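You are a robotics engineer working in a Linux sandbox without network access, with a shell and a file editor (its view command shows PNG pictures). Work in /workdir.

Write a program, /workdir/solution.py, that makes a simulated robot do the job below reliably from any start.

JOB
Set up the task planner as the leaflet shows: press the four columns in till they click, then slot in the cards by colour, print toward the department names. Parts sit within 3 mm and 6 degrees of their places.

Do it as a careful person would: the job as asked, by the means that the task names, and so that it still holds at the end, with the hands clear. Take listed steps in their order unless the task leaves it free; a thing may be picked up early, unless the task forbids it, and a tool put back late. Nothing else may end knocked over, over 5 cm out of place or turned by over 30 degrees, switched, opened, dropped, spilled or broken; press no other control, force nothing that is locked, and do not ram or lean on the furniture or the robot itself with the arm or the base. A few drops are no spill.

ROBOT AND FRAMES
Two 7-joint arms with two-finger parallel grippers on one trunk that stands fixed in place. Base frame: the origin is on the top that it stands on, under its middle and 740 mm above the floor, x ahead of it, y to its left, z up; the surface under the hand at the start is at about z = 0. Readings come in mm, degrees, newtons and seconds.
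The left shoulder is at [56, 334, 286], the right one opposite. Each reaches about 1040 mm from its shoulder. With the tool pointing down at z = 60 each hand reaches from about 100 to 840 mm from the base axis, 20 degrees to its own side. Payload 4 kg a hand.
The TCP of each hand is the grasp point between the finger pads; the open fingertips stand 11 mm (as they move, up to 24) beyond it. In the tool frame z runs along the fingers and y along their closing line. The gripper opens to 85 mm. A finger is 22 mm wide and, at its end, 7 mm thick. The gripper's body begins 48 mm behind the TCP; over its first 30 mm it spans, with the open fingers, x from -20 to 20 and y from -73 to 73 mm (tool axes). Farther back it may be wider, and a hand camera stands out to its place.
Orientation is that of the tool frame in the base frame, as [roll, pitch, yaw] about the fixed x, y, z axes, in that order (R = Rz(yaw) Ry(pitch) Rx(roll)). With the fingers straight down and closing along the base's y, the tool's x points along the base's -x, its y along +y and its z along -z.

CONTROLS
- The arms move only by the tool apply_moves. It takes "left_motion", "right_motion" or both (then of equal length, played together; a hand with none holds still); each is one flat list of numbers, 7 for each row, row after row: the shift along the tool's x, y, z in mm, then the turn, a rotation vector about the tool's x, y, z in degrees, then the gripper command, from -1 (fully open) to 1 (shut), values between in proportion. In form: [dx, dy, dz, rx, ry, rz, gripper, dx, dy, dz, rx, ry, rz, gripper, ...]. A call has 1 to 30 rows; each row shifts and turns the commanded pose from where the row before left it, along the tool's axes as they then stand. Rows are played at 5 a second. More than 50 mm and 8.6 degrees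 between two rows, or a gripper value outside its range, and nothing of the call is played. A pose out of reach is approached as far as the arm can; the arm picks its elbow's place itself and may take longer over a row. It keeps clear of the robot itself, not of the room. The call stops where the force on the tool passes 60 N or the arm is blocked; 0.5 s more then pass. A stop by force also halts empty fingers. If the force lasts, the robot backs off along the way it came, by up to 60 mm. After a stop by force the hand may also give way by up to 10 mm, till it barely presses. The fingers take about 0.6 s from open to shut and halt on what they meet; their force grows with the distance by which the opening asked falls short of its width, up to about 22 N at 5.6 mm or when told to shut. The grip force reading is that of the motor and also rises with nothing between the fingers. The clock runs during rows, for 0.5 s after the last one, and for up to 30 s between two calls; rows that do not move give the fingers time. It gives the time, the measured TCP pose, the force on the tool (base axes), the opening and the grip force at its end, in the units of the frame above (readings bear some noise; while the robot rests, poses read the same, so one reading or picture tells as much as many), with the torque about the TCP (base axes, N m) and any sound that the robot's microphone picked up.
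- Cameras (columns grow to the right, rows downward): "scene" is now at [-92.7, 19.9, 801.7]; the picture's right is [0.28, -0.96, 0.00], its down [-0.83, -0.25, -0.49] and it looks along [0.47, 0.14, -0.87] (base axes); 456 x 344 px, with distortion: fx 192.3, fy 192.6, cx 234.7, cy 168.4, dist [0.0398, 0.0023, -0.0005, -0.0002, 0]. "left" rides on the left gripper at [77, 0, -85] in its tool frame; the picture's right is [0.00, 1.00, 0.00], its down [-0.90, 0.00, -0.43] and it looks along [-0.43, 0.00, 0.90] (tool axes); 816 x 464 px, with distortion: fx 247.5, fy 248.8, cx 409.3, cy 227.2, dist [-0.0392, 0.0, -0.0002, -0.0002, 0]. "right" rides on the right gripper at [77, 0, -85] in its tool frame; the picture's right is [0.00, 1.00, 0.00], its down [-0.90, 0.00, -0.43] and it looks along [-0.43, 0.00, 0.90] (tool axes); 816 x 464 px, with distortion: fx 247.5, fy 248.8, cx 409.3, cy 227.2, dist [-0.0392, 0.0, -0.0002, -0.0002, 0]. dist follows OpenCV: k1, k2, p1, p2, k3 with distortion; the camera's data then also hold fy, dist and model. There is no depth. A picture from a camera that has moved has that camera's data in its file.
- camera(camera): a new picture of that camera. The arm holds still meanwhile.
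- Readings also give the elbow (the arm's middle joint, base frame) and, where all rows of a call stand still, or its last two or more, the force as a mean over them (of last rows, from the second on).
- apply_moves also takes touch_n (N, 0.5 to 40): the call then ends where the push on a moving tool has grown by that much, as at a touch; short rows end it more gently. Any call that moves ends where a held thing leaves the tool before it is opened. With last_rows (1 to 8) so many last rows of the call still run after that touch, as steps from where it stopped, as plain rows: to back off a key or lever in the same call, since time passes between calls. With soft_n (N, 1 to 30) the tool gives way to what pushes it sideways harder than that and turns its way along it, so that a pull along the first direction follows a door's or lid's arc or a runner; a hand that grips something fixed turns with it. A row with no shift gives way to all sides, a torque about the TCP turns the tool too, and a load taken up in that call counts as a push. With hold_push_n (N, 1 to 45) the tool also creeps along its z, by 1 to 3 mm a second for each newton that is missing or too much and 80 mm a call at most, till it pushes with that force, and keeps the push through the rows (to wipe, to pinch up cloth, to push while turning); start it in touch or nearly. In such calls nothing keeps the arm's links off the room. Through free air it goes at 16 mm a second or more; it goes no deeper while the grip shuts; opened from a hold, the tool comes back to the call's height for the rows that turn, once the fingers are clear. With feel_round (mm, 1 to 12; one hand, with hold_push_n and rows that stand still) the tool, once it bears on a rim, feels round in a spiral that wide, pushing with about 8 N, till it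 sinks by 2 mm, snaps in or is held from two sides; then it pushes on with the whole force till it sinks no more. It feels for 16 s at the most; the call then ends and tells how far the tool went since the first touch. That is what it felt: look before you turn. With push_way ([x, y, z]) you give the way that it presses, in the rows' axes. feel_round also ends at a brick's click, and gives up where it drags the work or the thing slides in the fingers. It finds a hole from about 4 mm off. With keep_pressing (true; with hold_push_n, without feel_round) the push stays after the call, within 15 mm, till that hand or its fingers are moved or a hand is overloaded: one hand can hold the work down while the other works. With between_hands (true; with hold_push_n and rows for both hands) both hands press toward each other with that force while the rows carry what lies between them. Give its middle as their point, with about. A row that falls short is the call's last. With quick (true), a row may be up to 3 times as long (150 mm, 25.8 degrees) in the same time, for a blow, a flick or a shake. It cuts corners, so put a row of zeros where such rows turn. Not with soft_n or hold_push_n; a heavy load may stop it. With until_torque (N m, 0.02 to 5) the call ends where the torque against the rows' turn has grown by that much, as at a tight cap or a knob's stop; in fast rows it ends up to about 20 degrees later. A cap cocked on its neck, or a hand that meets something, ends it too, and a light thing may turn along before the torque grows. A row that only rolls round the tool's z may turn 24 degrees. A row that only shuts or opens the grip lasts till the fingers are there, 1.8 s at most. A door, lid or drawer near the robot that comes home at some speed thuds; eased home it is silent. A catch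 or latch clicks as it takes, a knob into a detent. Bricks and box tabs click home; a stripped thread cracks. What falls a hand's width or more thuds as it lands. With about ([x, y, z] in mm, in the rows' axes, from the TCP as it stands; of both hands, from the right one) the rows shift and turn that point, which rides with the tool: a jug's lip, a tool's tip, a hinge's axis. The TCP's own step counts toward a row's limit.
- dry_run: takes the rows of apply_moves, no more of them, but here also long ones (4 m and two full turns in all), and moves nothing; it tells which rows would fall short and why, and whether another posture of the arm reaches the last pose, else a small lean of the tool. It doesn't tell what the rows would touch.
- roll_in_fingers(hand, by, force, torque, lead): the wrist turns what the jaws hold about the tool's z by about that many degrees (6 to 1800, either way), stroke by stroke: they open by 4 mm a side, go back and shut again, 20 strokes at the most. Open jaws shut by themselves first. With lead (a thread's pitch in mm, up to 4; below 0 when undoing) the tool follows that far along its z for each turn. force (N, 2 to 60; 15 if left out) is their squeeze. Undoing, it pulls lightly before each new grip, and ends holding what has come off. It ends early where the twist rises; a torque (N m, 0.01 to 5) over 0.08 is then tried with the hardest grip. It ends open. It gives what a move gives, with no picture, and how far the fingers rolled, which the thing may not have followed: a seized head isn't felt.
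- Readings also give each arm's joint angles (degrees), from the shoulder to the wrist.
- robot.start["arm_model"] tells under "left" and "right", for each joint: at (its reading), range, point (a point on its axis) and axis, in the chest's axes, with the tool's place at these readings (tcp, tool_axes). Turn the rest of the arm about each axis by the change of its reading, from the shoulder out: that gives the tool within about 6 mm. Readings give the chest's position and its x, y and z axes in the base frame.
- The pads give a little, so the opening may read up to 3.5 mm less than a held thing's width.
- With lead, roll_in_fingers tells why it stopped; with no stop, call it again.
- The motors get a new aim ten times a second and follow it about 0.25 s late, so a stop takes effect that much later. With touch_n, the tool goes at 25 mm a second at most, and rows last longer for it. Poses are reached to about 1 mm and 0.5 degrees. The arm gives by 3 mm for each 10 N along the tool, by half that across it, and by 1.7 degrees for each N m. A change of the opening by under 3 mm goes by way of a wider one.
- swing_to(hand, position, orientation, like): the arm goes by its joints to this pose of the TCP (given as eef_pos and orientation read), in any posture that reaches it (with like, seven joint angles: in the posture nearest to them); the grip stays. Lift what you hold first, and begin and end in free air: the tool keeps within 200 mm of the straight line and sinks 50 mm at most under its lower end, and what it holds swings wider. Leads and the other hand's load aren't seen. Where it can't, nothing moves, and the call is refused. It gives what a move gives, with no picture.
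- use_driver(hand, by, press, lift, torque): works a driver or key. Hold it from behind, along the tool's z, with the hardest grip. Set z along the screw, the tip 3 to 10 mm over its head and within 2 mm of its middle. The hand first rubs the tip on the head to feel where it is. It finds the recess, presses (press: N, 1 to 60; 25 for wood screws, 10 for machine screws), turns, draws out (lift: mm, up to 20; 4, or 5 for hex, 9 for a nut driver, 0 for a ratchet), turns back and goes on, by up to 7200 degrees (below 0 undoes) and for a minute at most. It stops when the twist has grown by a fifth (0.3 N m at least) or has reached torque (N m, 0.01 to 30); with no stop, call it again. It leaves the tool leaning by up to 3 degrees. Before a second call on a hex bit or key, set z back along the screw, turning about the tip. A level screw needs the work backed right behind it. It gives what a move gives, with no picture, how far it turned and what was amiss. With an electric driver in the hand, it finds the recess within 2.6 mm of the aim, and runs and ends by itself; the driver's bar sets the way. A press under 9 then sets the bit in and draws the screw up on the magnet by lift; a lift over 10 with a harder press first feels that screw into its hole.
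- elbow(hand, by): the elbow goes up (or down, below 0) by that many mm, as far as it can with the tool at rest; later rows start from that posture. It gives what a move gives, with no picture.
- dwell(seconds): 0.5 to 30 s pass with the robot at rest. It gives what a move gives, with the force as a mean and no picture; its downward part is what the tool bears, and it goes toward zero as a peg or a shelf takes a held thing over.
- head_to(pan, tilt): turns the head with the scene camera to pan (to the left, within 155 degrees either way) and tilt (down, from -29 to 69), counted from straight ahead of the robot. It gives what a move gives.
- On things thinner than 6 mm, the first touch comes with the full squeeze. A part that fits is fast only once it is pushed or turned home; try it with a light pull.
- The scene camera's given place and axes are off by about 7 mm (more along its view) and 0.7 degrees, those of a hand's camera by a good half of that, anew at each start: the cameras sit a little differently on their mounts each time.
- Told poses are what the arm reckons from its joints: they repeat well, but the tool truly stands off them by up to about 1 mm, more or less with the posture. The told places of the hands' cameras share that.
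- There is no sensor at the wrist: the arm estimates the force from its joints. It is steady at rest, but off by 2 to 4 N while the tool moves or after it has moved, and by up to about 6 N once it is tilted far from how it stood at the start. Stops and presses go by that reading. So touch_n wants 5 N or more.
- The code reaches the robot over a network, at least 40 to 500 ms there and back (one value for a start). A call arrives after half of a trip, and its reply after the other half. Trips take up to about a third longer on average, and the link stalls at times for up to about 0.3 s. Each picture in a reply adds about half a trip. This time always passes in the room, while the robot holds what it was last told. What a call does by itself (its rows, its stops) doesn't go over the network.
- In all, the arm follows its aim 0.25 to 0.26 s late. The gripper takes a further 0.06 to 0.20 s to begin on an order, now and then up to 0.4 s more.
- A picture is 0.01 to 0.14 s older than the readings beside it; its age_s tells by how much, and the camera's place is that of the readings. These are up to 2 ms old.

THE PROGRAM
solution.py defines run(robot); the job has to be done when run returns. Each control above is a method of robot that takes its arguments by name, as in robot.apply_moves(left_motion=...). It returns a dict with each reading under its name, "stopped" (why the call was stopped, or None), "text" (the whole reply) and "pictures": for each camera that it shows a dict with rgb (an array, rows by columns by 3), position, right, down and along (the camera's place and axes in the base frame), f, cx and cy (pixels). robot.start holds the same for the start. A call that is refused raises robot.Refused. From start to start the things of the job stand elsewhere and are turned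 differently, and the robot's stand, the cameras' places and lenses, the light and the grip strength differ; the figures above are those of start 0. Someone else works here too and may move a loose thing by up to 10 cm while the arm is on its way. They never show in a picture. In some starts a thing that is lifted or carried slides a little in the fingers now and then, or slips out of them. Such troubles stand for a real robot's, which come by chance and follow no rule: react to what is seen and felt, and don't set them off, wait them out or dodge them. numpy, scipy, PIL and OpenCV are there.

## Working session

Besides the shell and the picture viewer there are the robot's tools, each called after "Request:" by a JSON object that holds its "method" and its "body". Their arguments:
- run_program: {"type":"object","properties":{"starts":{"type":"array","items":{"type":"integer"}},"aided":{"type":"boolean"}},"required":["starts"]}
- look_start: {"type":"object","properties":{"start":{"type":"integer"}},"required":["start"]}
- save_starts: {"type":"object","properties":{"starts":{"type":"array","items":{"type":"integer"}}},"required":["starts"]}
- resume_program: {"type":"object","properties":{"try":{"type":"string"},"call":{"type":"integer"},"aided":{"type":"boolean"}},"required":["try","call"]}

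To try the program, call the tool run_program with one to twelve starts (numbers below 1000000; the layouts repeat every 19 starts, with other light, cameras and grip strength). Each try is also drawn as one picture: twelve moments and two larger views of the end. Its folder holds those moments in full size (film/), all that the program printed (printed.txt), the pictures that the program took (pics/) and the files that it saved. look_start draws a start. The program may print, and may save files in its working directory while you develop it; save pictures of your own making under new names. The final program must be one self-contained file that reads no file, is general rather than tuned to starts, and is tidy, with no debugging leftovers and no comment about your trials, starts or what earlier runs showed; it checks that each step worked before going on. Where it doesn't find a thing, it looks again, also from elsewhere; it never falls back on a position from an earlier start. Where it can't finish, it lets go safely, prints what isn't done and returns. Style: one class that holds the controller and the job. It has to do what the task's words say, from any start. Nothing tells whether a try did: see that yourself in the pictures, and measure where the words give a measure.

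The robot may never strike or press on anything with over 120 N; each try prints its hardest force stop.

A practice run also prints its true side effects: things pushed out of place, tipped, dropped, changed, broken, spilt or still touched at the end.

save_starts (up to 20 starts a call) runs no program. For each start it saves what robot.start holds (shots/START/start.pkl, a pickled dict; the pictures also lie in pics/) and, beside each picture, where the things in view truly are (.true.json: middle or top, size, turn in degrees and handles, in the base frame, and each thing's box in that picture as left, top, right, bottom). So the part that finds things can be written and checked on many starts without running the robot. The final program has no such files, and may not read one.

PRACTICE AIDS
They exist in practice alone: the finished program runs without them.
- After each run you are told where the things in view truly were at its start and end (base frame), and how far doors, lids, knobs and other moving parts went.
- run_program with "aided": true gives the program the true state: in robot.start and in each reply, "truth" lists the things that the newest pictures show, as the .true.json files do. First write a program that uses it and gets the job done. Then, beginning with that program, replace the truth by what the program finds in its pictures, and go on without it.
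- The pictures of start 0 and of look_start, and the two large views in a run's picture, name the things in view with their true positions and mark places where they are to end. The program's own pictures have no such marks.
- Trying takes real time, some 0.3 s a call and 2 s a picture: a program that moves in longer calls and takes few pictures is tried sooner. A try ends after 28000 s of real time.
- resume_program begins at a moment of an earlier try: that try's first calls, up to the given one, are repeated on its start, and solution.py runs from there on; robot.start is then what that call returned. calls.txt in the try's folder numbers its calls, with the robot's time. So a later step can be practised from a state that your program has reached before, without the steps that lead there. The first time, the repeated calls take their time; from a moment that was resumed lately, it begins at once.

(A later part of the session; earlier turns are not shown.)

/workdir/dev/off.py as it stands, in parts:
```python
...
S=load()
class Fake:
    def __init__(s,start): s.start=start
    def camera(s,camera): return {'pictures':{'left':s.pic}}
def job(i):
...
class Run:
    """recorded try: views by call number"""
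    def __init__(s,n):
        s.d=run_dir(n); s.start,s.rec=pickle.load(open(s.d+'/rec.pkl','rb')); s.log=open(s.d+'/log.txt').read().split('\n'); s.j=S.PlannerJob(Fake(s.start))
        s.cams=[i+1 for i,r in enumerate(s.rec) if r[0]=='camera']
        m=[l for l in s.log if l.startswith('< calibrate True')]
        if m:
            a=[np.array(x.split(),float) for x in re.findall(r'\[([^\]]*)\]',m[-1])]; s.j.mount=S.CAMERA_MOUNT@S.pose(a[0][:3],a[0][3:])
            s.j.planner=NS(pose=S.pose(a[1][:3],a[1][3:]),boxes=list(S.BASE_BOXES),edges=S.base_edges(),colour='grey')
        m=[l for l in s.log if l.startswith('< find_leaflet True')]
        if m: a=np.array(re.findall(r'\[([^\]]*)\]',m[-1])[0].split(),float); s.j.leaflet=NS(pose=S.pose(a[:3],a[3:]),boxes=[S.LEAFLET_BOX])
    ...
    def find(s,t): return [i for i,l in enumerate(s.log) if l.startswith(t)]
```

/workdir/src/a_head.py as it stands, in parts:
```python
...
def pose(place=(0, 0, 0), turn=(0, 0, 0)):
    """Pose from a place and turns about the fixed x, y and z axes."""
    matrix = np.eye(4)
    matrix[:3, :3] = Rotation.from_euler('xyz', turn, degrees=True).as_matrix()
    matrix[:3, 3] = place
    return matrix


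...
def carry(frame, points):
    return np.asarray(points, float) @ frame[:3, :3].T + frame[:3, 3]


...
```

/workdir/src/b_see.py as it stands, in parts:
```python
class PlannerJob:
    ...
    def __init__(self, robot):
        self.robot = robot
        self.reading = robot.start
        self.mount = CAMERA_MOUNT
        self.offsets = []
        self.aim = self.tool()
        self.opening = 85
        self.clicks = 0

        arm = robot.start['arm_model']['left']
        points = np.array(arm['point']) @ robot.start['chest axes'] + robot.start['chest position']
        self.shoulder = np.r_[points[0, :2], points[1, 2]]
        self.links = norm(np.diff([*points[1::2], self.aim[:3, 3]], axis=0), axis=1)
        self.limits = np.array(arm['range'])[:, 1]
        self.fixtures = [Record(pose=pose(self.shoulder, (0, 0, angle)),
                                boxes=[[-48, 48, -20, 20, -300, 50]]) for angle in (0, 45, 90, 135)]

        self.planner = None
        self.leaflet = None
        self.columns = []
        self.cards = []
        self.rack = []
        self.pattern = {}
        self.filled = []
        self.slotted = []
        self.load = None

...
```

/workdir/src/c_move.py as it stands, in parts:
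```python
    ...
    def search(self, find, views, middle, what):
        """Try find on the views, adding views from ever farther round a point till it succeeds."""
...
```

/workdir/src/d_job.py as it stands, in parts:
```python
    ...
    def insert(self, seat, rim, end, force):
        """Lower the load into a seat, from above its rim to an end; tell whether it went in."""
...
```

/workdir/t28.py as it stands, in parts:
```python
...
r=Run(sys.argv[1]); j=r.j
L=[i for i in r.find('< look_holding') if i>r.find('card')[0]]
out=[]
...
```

View /workdir/runs/014_start5/film.png

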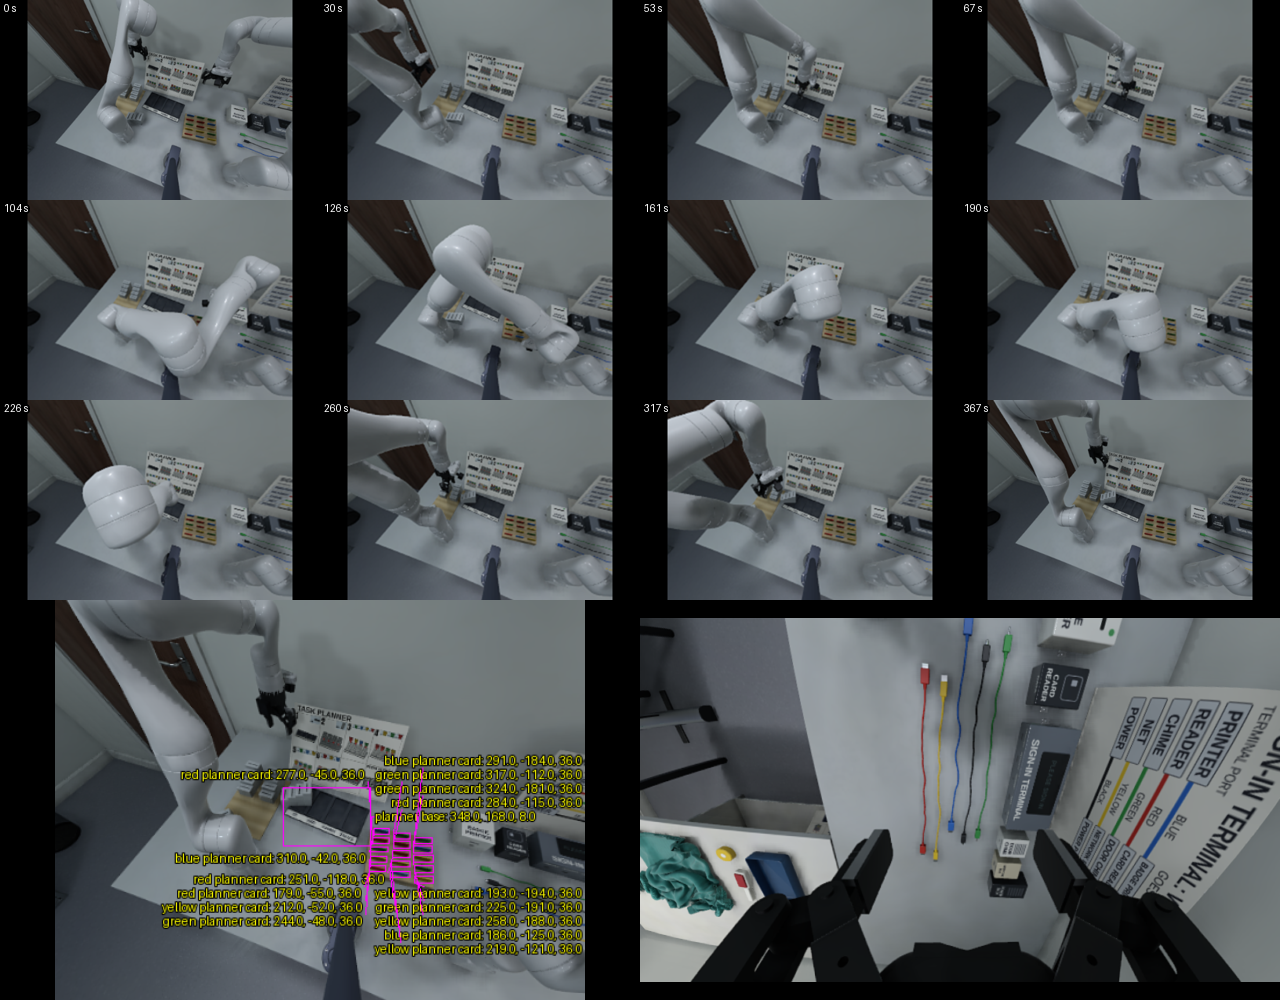

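```bash
cd /workdir; cat > t30.py <<'E'
import sys; sys.path.insert(0,'dev')
from off import *
def arr(l,k): a=np.array(re.findall(r'\[([^\]]*)\]',l)[k].split(),float); return S.pose(a[:3],a[3:])
for name in sys.argv[1:]:
    r=Run(name); print('==',name); heads=sorted(r.find('card ')+r.find('column '))
    for a,b in zip(heads,heads[1:]+[len(r.log)]):
        if 'None' in r.log[a]: continue
        g=arr(r.log[a],1); out=[]; kind=r.log[a].split()[0]; t0=None
        for i in range(a,b):
            l=r.log[i]
            if l.startswith('< pick'): t0=float(re.search(r' t (\S+)',r.log[i-1]).group(1)); out.append('' if 'True' in l else 'PICKFAIL '+r.log[i-2][-30:]+'/'+r.log[i-1][-90:])
            if not l.startswith('< look_holding'): continue
            k=i
            while not r.log[k].startswith('#'): k-=1
            n=int(r.log[k].split()[0][1:]); p=r.rec[n-1][2]['pictures']['left']; cam=S.pose(p['position']); cam[:3,:3]=np.c_[p['right'],p['down'],p['along']]
            P=cam@np.linalg.inv(S.CAMERA_MOUNT)@np.linalg.inv(g); c=(0,0,-29) if kind=='card' else (0,0,42)
            T=[t for t in r.rec[n-1][2].get('truth',[]) if kind in t['name'] and np.linalg.norm(t['centre']-S.carry(P,c))<22]
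            est=g@np.linalg.inv(arr(l,0)); e2=np.r_[S.carry(est,c)-c,S.Rotation.from_matrix(est[:3,:3]).as_euler('xyz',degrees=True)]
            t=float(re.search(r' t (\S+)',r.log[k-1]).group(1)) if ' t ' in r.log[k-1] else 0
            e=S.carry(np.linalg.inv(P),T[0]['centre'])-c if T else None
            if kind=='column' or (T and (abs(e[2])>2 or T[0]['tilt']>1 or abs(e[0]-e2[0])>1.6)): out.append(f"\n    +{t-t0:.0f}s true {e.round(1) if T else None} {T[0]['tilt'] if T else ''} est {e2.round(1) if kind=='column' else e2[:2].round(1)} {r.log[i-1].split()[2]}")
        if ''.join(out): print(r.log[a][:11],'tilt',S.Rotation.from_matrix(g[:3,:3]).as_euler('xyz',degrees=True)[1].round(),''.join(out[:6]),[l.split()[1] for l in r.log[a:b] if l.startswith('short')])
E
python3 t30.py 014_start0 014_start1 014_start2 014_start3 014_start4 2>&1 | sed 's/  */ /g' | cut -c1-200
```

```text
== 014_start0
column 3 [2 tilt 20.0 
 +8s true None est [ 0. -0. -2.9 1.6 0. 0. ] 0.73
 +14s true None est [-0.1 0.8 -1.7 0.9 -0.1 0. ] 0.62 ['-1.00']
column 2 [4 tilt 0.0 
 +10s true None est [-0.3 -0.2 -0.6 0.1 0. 0. ] 0.91
 +16s true None est [-0.4 -0.3 -0.4 0.2 0. 0. ] 0.81 ['0.40']
column 1 [2 tilt 10.0 
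 +9s true None est [-0.3 -0.2 0.5 0.2 -0.2 0.1] 0.89
 +16s true None est [-0.3 -0.2 0.5 0.2 -0.2 0.1] 0.89 ['5.60']
column 0 [3 tilt 0.0 
 +7s true None est [ 0.3 0.3 -0.2 -0.2 -0. -0.2] 0.64
 +13s true None est [ 0.2 0.2 -0.3 -0.2 -0. -0.3] 0.68 ['0.10']
card (2, 3) tilt 0.0 
 +10s true [-0.7 -0.5 -5.6] 0 est [ 0.9 -0.4] 1.00
 +13s true [-0.6 -0.1 -5.8] 0 est [ 1.2 -0.4] 1.00
 +20s true [-0.6 -0.3 -5.8] 1 est [ 1.2 -0.4] 1.00 ['34.70', '17.90']
card (3, 2) tilt -5.0 
 +10s true [ 0.2 -0.6 -7.7] 0 est [ 2. -0.3] 1.00
 +14s true [-0.5 -0.7 -8.3] 0 est [ 2.2 -0.4] 1.00
 +21s true [-0.1 -0.5 -8.1] 0 est [ 2.2 -0.3] 1.00
 +29s true [-0.8 -0.3 -8. ] 0 est [ 2.2 -0.2] 1.00 ['37.00', '37.40', '18.30']
card (2, 1) tilt 0.0 PICKFAIL ] F [-1.2 -1. 2. ] o 2.20 /ow 7 (left hand): the held thing left the tool; the commanded pose is now the measured one []
== 014_start1
column 3 [ tilt 5.0 
 +7s true None est [ 0. -0. -0. 0. -0. 0.] 0.50
 +13s true None est [ 0. -0. -0. 0. -0. 0.] 0.53 ['1.20']
column 2 [4 tilt 0.0 
 +17s true None est [-0.1 -0.1 -1. -0.6 0.1 -0.1] 0.84
 +23s true None est [ 0. -0.1 -1.5 -1.7 0.2 -0.2] 0.88 ['-1.00']
column 1 [2 tilt 5.0 
 +10s true None est [-0. 0.3 -0.1 -0.2 -0. -0.1] 0.89
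 +16s true None est [-0. 0.2 0.1 -0.2 0. -0. ] 0.88 ['-0.70']
column 0 [4 tilt 0.0 
 +7s true None est [-0. 0. 0. 0. 0. 0.] 0.56
 +13s true None est [-0. 0. 0. 0. 0. 0.] 0.59 ['0.50']
card (0, 2) tilt 0.0 
 +10s true [-0.8 -1.3 -0.1] 0 est [ 0.8 -0. ] 0.94
 +14s true [-1. -0.6 0.5] 0 est [0.8 0.1] 1.00 ['17.70']
card (0, 0) tilt 0.0 
 +9s true [-0.3 -1.1 0.1] 0 est [1.4 0.1] 1.00 ['16.90']
card (2, 0) tilt 0.0 
 +9s true [-1.4 -1.4 0.8] 0 est [0.4 0.1] 1.00 ['17.70']
== 014_start2
column 3 [1 tilt 35.0 
 +8s true None est [ 0.1 -4.3 -5. 5.4 -0. 0.1] 0.69
 +14s true None est [-0. -4.4 -5.2 5.6 0.1 0. ] 0.69
 +22s true None est [-0. -4.4 -5.2 5.6 0.1 0. ] 0.26
 +31s true None est [-0. -4.4 -5.2 5.6 0.1 0. ] 0.23
 +40s true None est [-0. -4.4 -5.2 5.6 0.1 0. ] 0.25 ['6.50', '6.10', '4.60', '4.40', '4.10', '4.10']
column 3 [1 tilt 35.0 
 +8s true None est [-0. -0. -0. 0. 0. -0.] 0.39
 +14s true None est [-0. -0. -0. 0. 0. -0.] 0.39 ['-0.20']
column 2 [ tilt 0.0 
 +8s true None est [-0. 0. 0. 0. 0. 0.] 0.53
 +15s true None est [-0. 0. 0. 0. 0. 0.] 0.55
 +22s true None est [-0. 0. 0. 0. 0. 0.] 0.51
 +30s true None est [-0. 0. 0. 0. 0. 0.] 0.49
 +38s true None est [-0.5 1.6 0.7 0.9 0. -0.2] 0.62 ['6.60', '5.90', '6.10', '1.40']
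column 1 [4 tilt 0.0 
 +6s true None est [-0. 0. 0. 0. 0. 0.] 0.56
 +12s true None est [-0. 0. 0. 0. 0. 0.] 0.60 ['0.60']
column 0 [2 tilt 30.0 
 +10s true None est [-0.1 1.1 0.5 0.7 0.1 0.1] 0.62
 +16s true None est [-0.2 1. 0.5 0.8 0.2 0.2] 0.66 ['-0.00']
card (1, 3) tilt 0.0 
 +9s true [-0.3 1. 0.1] 0 est [-1.9 0. ] 1.00 ['17.40']
card (0, 2) tilt 0.0 PICKFAIL 1.4] F [0.4 2.7 0.2] o 2.00 /#323 apply 7 t 704.30 [ 235.6 -123.9 120.8] F [ 0.7 0.5 -1.1] o 0.00 []
card (0, 2) tilt 0.0 
 +9s true [-0.1 1.2 -4.1] 1 est [ 0.2 -0. ] 1.00
 +13s true [ 0. 1.3 -3.8] 1 est [0.2 0.1] 1.00 ['18.50']
card (1, 2) tilt 0.0 
 +9s true [ 0.2 1.1 -3.7] 1 est [0.8 0. ] 1.00
 +13s true [ 0.2 0.8 -4. ] 0 est [0.7 0.1] 1.00 ['18.20']
card (3, 2) tilt 0.0 
 +8s true [ 0.7 1.4 -0. ] 0 est [-1. 0.1] 1.00 ['17.40']
card (2, 1) tilt 0.0 PICKFAIL ] F [ 0.6 0.4 -0.2] o 2.00 /#466 apply 7 t 1020.80 [ 302.1 -125.5 120.5] F [-0.9 1.3 -1.5] o 0.00 []
card (2, 1) tilt 0.0 
 +8s true [0.7 1.5 1.2] 0 est [-1.2 0. ] 1.00
 +13s true [0.8 1.4 0.3] 0 est [-1. 0.] 1.00 ['17.90']
card (2, 0) tilt 0.0 
 +9s true [-0.9 1.8 -9.3] 2 est [ 1.9 -0. ] 1.00
 +14s true [ -0.8 1.5 -10.2] 2 est [ 2.2 -0.2] 1.00
 +21s true [-0.6 1.1 -9.6] 2 est [ 2.4 -0.1] 1.00
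 +28s true [-0.4 1.1 -9.9] 2 est [ 2.2 -0. ] 1.00 ['40.30', '39.90', '17.90']
card (3, 0) tilt 0.0 
 +8s true [-0.2 1.4 0.1] 0 est [-2.2 0.1] 1.00
 +13s true [-0.4 1.2 -0.2] 0 est [-2.2 0.1] 1.00 ['17.70']
== 014_start3
column 3 [2 tilt 20.0 
 +11s true None est [-0.1 0.1 -0.9 -0.1 -0.1 -0. ] 0.79
 +17s true None est [-0.2 0.2 -1. -0.2 -0.1 -0. ] 0.80 ['-0.60']
column 2 [2 tilt 0.0 
 +12s true None est [-0.1 -0.3 -0.3 0.9 -0.1 0.3] 0.93
 +18s true None est [-0.1 -0.3 -0.4 0.8 -0.1 0.3] 0.95 ['0.20']
column 1 [3 tilt 0.0 
 +9s true None est [-0. 0. 0. 0. 0. 0.] 0.52
 +15s true None est [-0. 0. 0. 0. 0. 0.] 0.47
 +25s true None est [-0. 0. 0. 0. 0. 0.] 0.46
 +33s true None est [-0.3 1.5 2.3 0. 0. 0.1] 0.62
 +42s true None est [-0.3 1.5 2.3 0. 0. 0.1] 0.49 ['5.10', '5.60', '8.40', '0.80']
column 0 [3 tilt 0.0 
 +5s true None est [ 0.3 0.8 -0.9 -0.1 0.1 0.1] 0.73
 +12s true None est [ 0.5 0.7 -1. -0.1 0.1 0.2] 0.72 ['-0.30']
card (2, 2) tilt 0.0 
 +6s true [-1.5 -0.9 -3.8] 0 est [ 0.6 -0.4] 1.00
 +10s true [-1.9 -1.5 -3.7] 0 est [ 0.4 -0.5] 1.00 ['18.20']
== 014_start4
column 3 [2 tilt 35.0 
 +7s true None est [-0.3 0.8 1.4 0.5 -0.1 -0.1] 0.62
 +13s true None est [-0.3 0.8 1.4 0.5 -0.1 -0.1] 0.60 ['0.70']
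column 2 [4 tilt 25.0 
 +7s true None est [-0. -0. -0. 0. 0. 0.] 0.48
 +13s true None est [-0. -0. -0. 0. 0. 0.] 0.45 ['5.30']
column 1 [ tilt 0.0 
 +8s true None est [ 0. -0.5 -0.8 -0.4 0. 0.1] 0.75
 +13s true None est [ 0.1 -0.5 -0.6 -0.5 -0.1 0.2] 0.73 ['0.50']
column 0 [2 tilt 0.0 
 +12s true None est [ 0.2 -0.8 -1. -0.2 0. 0. ] 0.77
 +18s true None est [ 0.1 -1.1 -0.8 -0.8 0. 0. ] 0.73 ['-0.10']
card (0, 3) tilt 0.0 
 +9s true [-0.7 -0.8 -5.6] 0 est [-1.2 0.1] 0.69
 +12s true [-0.7 -0.7 -5. ] 0 est [-1.8 0.1] 0.88 ['18.60']
card (1, 3) tilt 0.0 
 +10s true [-0.8 -0.5 0.1] 0 est [1.5 0.1] 1.00
 +12s true [-0.5 -0.4 0.6] 0 est [1.5 0. ] 1.00 ['18.00']
card (2, 3) tilt 10.0 
 +9s true [-1. -0.7 -0.1] 0 est [0.7 0.1] 1.00 ['17.60']
card (3, 3) tilt 25.0 
 +12s true [-0.9 -0.9 -1.2] 0 est [0.8 0.1] 0.80 ['17.00']
card (0, 2) tilt 0.0 
 +9s true [-1.6 -1.1 -0. ] 0 est [ 0.6 -0.1] 0.94 ['18.30']
card (1, 2) tilt 0.0 
 +10s true [-0.7 -0. -0.7] 0 est [ 1.3 -0.1] 0.81 ['18.00']
card (2, 2) tilt 10.0 PICKFAIL ] F [ 1.3 0.8 -0.8] o 2.00 /ow 7 (left hand): the held thing left the tool; the commanded pose is now the measured one []
card (3, 2) tilt 35.0 
 +7s true [-1.7 -1. -7.2] 1 est [-5.9 0.3] 0.88
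 +11s true [-2.1 -1. -7.9] 1 est [-7.7 0.5] 0.88
 +16s true [-1.5 -1.1 -8. ] 1 est [-7.8 0.5] 0.94
 +22s true [-1.4 -1. -8. ] 1 est [-8.2 0.6] 0.94
 +28s true [-1.7 -0.8 -7.4] 1 est [-8.2 0.5] 0.94 ['42.20', '42.10', '42.10', '40.90', '42.10', '42.20']
card (3, 2) tilt 35.0 
 +7s true [-8.2 -0.9 17.6] 42 est [-0. -0.] 0.29
 +11s true [-7.9 -0.3 18.4] 42 est [-0. -0.] 0.29 ['18.40']
card (0, 1) tilt -5.0 
 +11s true [-1.1 -0.5 1.1] 0 est [1.2 0.2] 1.00
 +16s true [-1.6 -0.6 1.1] 0 est [0.8 0. ] 1.00 ['18.00']
card (1, 1) tilt 0.0 
 +9s true [-0.9 -1. 0.3] 0 est [1.9 0. ] 0.94
 +13s true [-0.7 -0.9 0.1] 0 est [1.4 0. ] 1.00 ['18.30']
card (2, 1) tilt 5.0 
 +15s true [-0.9 -0.8 -0.3] 0 est [0.8 0. ] 1.00 ['18.40']
card (3, 1) tilt 25.0 
 +12s true [-0.8 -1.1 -1.6] 0 est [1.6 0.2] 1.00 ['17.90']
card (0, 0) tilt 20.0 
 +13s true [ 0.3 -0.3 -9.1] 0 est [ 0.1 -0. ] 0.64
 +18s true [ 0.7 -0.5 -9.1] 0 est [ 0.1 -0. ] 0.50 ['19.60']
card (3, 0) tilt -45.0 
 +33s true [-0.7 -1. -4.8] 2 est [-2.3 0.3] 1.00
 +66s true [-1.2 -0.1 -4.8] 2 est [-2.4 0.4] 1.00 []
card (3, 0) tilt -45.0 
 +32s true [-0.3 -0.4 -3.8] 2 est [-1.2 0.3] 0.90
 +63s true [-0.1 -0.8 -3.8] 2 est [-1. 0.4] 1.00
 +95s true [-0.3 -0.6 -3.5] 2 est [-1.2 0.4] 1.00 []
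card (3, 0) tilt -45.0 
 +34s true [-0.8 -0.9 -3.2] 2 est [-1.6 0.3] 1.00
 +66s true [-0.8 -0.1 -3.1] 2 est [-1.7 0.4] 1.00 []
```

```bash
cd /workdir && cat mk.sh && cat src/a_head.py
```

```text
cat src/[a-y]_*.py src/z_dev.py > solution.py; python3 -m pyflakes solution.py 2>/dev/null; python3 -c "import ast;ast.parse(open('solution.py').read())"; wc -l solution.py
"""Set up the task planner: click the columns into the base, then slot in the cards.

The left arm does the work and finds everything with its own camera. Lengths are in mm and
angles in degrees. A pose is a 4 x 4 matrix; a box is [x0, x1, y0, y1, z0, z1].

Frames of the things:
  base     on the table under the middle of the pockets, x along the names, y away from them
  column   in the middle of its foot, y toward the high end
  card     in the middle of its top edge, print toward -y
  leaflet  in the middle of its lower edge, y up the sheet, z out of the printed side
"""
from collections import Counter
from functools import cache
from itertools import product
from types import SimpleNamespace as Record

import cv2
import numpy as np
from numpy.linalg import inv, norm
from scipy.optimize import linear_sum_assignment
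from scipy.spatial.transform import Rotation

X, Y, Z = np.eye(3)

POCKETS = (np.arange(4) - 1.5) * 72
POCKET_FLOOR = 8
SLOTS = (np.arange(4) - 1.5) * 29
TREADS = 42 + 14 * np.arange(4)
CARD_LENGTH = 58
CARD_HEAD = 23.5
CARD_TOP_IN_RACK = 65

BASE_BOXES = [[-147.4, 147.4, -92.8, 65.7, 0, 7.8], [-144.3, 144.3, -64.1, -59.5, 0, 15.5],
              [-144.3, 144.3, 59.5, 64.1, 0, 15.5], [-144.3, -137.4, -59.5, 59.5, 0, 16],
              [137.4, 144.3, -59.5, 59.5, 0, 16]]
COLUMN_BOXES = [[-28, 28, y - 14.5, 58, 0, z] for y, z in zip(SLOTS, TREADS)]
CARD_BOXES = [[-x, x, -1, 1, -z, 0] for x, z in ((25, CARD_HEAD), (20, 54), (17.3, CARD_LENGTH))]
RACK_BOX = [-36, 36, -17, 17, -CARD_TOP_IN_RACK, -24]
LEAFLET_BOX = [-212, 212, 0, 310, -140, 0]

# What the flat things look like, as patches (x0, x1, y0, y1, brightness) painted in turn.
BASE_PRINT = [(-160, 160, -105, 80, 1), (-147, 147, -93, 66, 0.3), (-144, 144, -90, -66, 1.1)]
NAME_PRINT = [(-159, 159, -103, -60, 1), (-147, 147, -93, -50, 0.3), (-144, 144, -90, -66, 1.1),
              *((*span, -84, -72, 0.65) for span in ((-116, -100), (-50, -22), (9, 63), (81, 135)))]
LEAFLET_PRINT = [(-208, 208, 30, 306, 1), *((*patch, 0.4) for patch in (
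    (-203, 9, 283, 302), (102, 195, 132, 143), (-202, -193, 254, 276), (-100, -88, 254, 276),
    (1, 13, 254, 276), (101, 114, 254, 276), (-201, -189, 122, 143), (-100, -88, 122, 143),
    (-193, -113, 188, 210), (-88, -10, 178, 222), (16, 89, 210, 228), (115, 187, 208, 225),
    (-189, -114, 70, 88), (-88, -15, 63, 85), (13, 90, 60, 100), (105, 194, 50, 96)))]

# Where the leaflet's picture of the finished planner shows the card of each pocket and row.
LEAFLET_CARDS = np.array([[(18.8 + 19.8 * pocket + 1.65 * row, 77.5 - 2.15 * pocket + 8.2 * row, 0)
                           for row in range(4)] for pocket in range(4)])

# Each colour in the plane of log(red / green), log(blue / green): its least strength, its hue, and
# the inward normals of the borders that part it from the other colours.
COLOURS = {'red': (0.27, -10, (45,)), 'yellow': (0.42, -100, (-15, -135)),
           'green': (0.19, -135, (-175, -70)), 'blue': (0.13, 155, (120,))}

TRAVEL_HEIGHT = 135
CARD_GRIP = 18.5


def pose(place=(0, 0, 0), turn=(0, 0, 0)):
    """Pose from a place and turns about the fixed x, y and z axes."""
    matrix = np.eye(4)
    matrix[:3, :3] = Rotation.from_euler('xyz', turn, degrees=True).as_matrix()
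    matrix[:3, 3] = place
    return matrix


def pointing_down(place, heading, tilt=0):
    """Tool pose with the camera facing the heading and the fingers tilted toward it."""
    return pose(place, (0, 180 - tilt, heading))


def raised(frame, height):
    return pose(height * Z) @ frame


def carry(frame, points):
    return np.asarray(points, float) @ frame[:3, :3].T + frame[:3, 3]


def direction(angle):
    return np.array([np.cos(np.radians(angle)), np.sin(np.radians(angle)), 0])


def bearing(vector):
    return np.degrees(np.arctan2(vector[1], vector[0]))


def turn_between(first, second):
    return Rotation.from_matrix(first[:3, :3].T @ second[:3, :3]).as_rotvec(degrees=True)


def distance(first, second):
    return norm(first[:3, 3] - second[:3, 3])


def grown(boxes, margin):
    return np.asarray(boxes, float) + np.array([-margin, margin] * 3)


def shifted(boxes, shift):
    return (np.asarray(boxes, float) + np.repeat(shift, 2)).tolist()


def gap(frame_a, boxes_a, frame_b, boxes_b):
    """Lower bound of the distance between two sets of boxes, below 0 where they overlap."""
    frame = inv(frame_a) @ frame_b
    turn = frame[:3, :3]
    axes = np.vstack([np.eye(3), turn.T, np.cross(np.eye(3)[:, None], turn.T).reshape(9, 3)])
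    axes = axes[norm(axes, axis=1) > 1e-3]
    axes /= norm(axes, axis=1, keepdims=True)
    a, b = np.reshape(boxes_a, (-1, 3, 2)), np.reshape(boxes_b, (-1, 3, 2))
    apart = abs((a.mean(2)[:, None] - carry(frame, b.mean(2))) @ axes.T)
    sizes = (np.ptp(a, axis=2) @ abs(axes).T)[:, None] + np.ptp(b, axis=2) @ abs(axes @ turn).T
    return (apart - sizes / 2).max(2).min()


def blocked(eye, points, boxes):
    """Tell for each point whether one of the boxes lies between it and the eye."""
    rays = np.where(points == eye, 1e-9, points - eye)
    low, high = (np.reshape(boxes, (-1, 1, 3, 2)).transpose(3, 0, 1, 2) - eye) / rays
    enter, leave = np.minimum(low, high).max(2), np.maximum(low, high).min(2)
    return ((enter < leave) & (leave > 0) & (enter < 1)).any(0)


def sample(image, pixels):
    spots = pixels.clip(-9, 9999).astype(np.float32).reshape(len(pixels), -1, 2)
    return cv2.remap(image, spots, None, cv2.INTER_CUBIC).reshape(pixels.shape[:-1])


def solve(errors, guess, spread, scale):
    """Robust least squares for values that are expected within their spread of zero."""
    prior = 1 / np.square(spread)
    for _ in range(4):
        error = errors(guess)
        slope = np.array([errors(guess + 1e-3 * step) - error for step in np.eye(len(guess))]) * 1e3
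        weighted = slope / (1 + (error / scale) ** 2)
        guess = guess - np.linalg.solve(weighted @ slope.T + np.diag(prior),
                                        weighted @ error + prior * guess)
    return guess


def fingertip(opening):
    return 24 - 13 * (max(opening, 0) / 85) ** 2.5


def hand_boxes(opening):
    """Hull of the hand in the tool frame: wrist, body and camera first, then the fingers."""
    half, tip = opening / 2, fingertip(opening)
    link, body = min(half + 46, 74), max(half + 32, 68)
    boxes = [[-55, 55, -50, 50, -330, -150], [-40, 40, -63, 63, -150, -76],
             [-60, 105, -49, 49, -126, -73], [-21, 21, -body, body, -95, tip - 71],
             [-21, 21, -link, link, tip - 71, tip - 57]]
    for side, (x, thickness, top, end) in product(
            (-1, 1), ((15, 32, 57, 42), (11.5, 12.3, 42, 6), (11, 7, 6, 0))):
        boxes.append([-x, x, *sorted((side * half, side * (half + thickness))),
                      tip - top, tip - end])
    return boxes


def edge(start, end, count, bright=0, facing=0, outline=0):
    """Points along an edge, each with its direction, brighter side and side it shows from.

    An edge with outline 1 or -1 counts only where the background lies on its bright or dark side.
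    """
    along = np.subtract(end, start) / norm(np.subtract(end, start))
    traits = np.r_[along, np.zeros(3) + bright, np.zeros(3) + facing, outline]
    return np.c_[np.linspace(start, end, count + 2)[1:-1], np.tile(traits, (count, 1))]


def base_edges():
    edges = [edge((-144.2, -90, 9.5), (144.2, -90, 9.5), 50, Y),
             edge((-144.2, -65.6, 9.5), (144.2, -65.6, 9.5), 50, -Y),
             edge((-144.3, -64.1, 15.5), (144.3, -64.1, 15.5), 40, -Y, Y),
             edge((-144.3, 64.1, 15.5), (144.3, 64.1, 15.5), 50, Y, -Y, 1),
             edge((-147.4, -92.8, 9.9), (147.4, -92.8, 9.9), 40, -Y, Y, 1),
             edge((-147.4, 65.7, 9.9), (147.4, 65.7, 9.9), 40, Y, -Y, 1)]
    for s in (-1, 1):
        edges += [edge((s * 144.2, -90, 9.5), (s * 144.2, -65.6, 9.5), 8, -s * X),
                  edge((s * 144.3, -59.5, 16), (s * 144.3, 59.5, 16), 25, s * X, -s * X, 1),
                  edge((s * 147.4, -92.8, 9.9), (s * 147.4, 65.7, 9.9), 30, s * X, -s * X, 1)]
        for x in POCKETS:
            edges += [edge((x + s * 29.35, -59.5, 16), (x + s * 29.35, 59.5, 16), 20, s * X, -s * X),
                      edge((x - 29.35, s * 59.5, 15.5), (x + 29.35, s * 59.5, 15.5), 10, s * Y, -s * Y)]
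    return np.vstack(edges)


def column_edges():
    edges = [edge((-28, 58, TREADS[3]), (28, 58, TREADS[3]), 12, -Y, Y)]
    for y, z in zip(SLOTS, TREADS):
        edges.append(edge((-28, y - 14.5, z), (28, y - 14.5, z), 12, Y, -Y))
        for s in (-1, 1):
            side = (s * 28, y - 14.5, z), (s * 28, y + 14.5, z)
            edges += [edge(*side, 6, -s * X, s * X), edge(*side, 6, 0, -s * X),
                      edge((-20, y + s * 1.85, z - 0.7), (20, y + s * 1.85, z - 0.7), 12, s * Y),
                      edge((s * 20.7, y - 0.3, z - 0.7), (s * 20.7, y + 0.3, z - 0.7), 2, s * X)]
    for s in (-1, 1):
        edges += [edge((s * 28, -58, 0), (s * 28, 58, 0), 12, 0, s * X),
                  edge((-28, s * 58, 0), (28, s * 58, 0), 8, 0, s * Y)]
    return np.vstack(edges)


def card_edges():
    edges = []
    for s in (-1, 1):
        edges += [edge((-24, s, 0), (24, s, 0), 12, -s * Y - Z, 0, -1),
                  edge((s * 25, -0.3, 0), (s * 25, 0.3, 0), 2, -s * X - Z, 0, -1)]
        edges += [edge((s * 25, t, 0), (s * 25, t, -19), 6, -s * X - t * Y, 0, -1) for t in (-1, 1)]
    return np.vstack(edges)


def held_card_edges():
    """The corners and sides of a card as the hand that holds it sees them, end on."""
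    edges = []
    for s in (-1, 1):
        edges += [edge((s * x, -0.3, z), (s * x, 0.3, z), 4, -s * X, 0, -1)
                  for x, z in ((25, 0), (25, -CARD_HEAD), (20, -54), (17.3, -CARD_LENGTH))]
        edges += [edge((s * 25, t, 0), (s * 20, t, -54), 6, -t * Y) for t in (-1, 1)]
    return np.vstack(edges)


def column_grasps():
    """Ways to hold a column across its width, as (awkwardness, tool pose in its frame)."""
    return [(abs(tilt) / 4 + cost + (heading < 0) * 3,
             pointing_down((0, y, z), heading, tilt) @ pose(-fingertip(56) * Z))
            for y, z, cost in ((13, 56, 0), (28, 60, 6), (-14, 42, 9), (43, 70, 12))
            for heading in (90, -90) for tilt in range(-50, 51, 5)]


def card_grasps():
    """Ways to hold a card by its head, with the lowest corner of the fingers CARD_GRIP down."""
    return [(abs(tilt) / 4, pointing_down((11 * abs(direction(tilt)[1]) - CARD_GRIP) * Z, heading, tilt)
             @ pose(-fingertip(2) * Z)) for heading in (0, 180) for tilt in range(-50, 51, 5)]


def column_seat(pocket):
    return pose((POCKETS[pocket], 0, POCKET_FLOOR))


def card_seat(pocket, row):
    return column_seat(pocket) @ pose((0, SLOTS[row], TREADS[row] + CARD_HEAD))


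CAMERA_MOUNT = pose((77, 0, -84.4), (-25.5, 0, 90))
```

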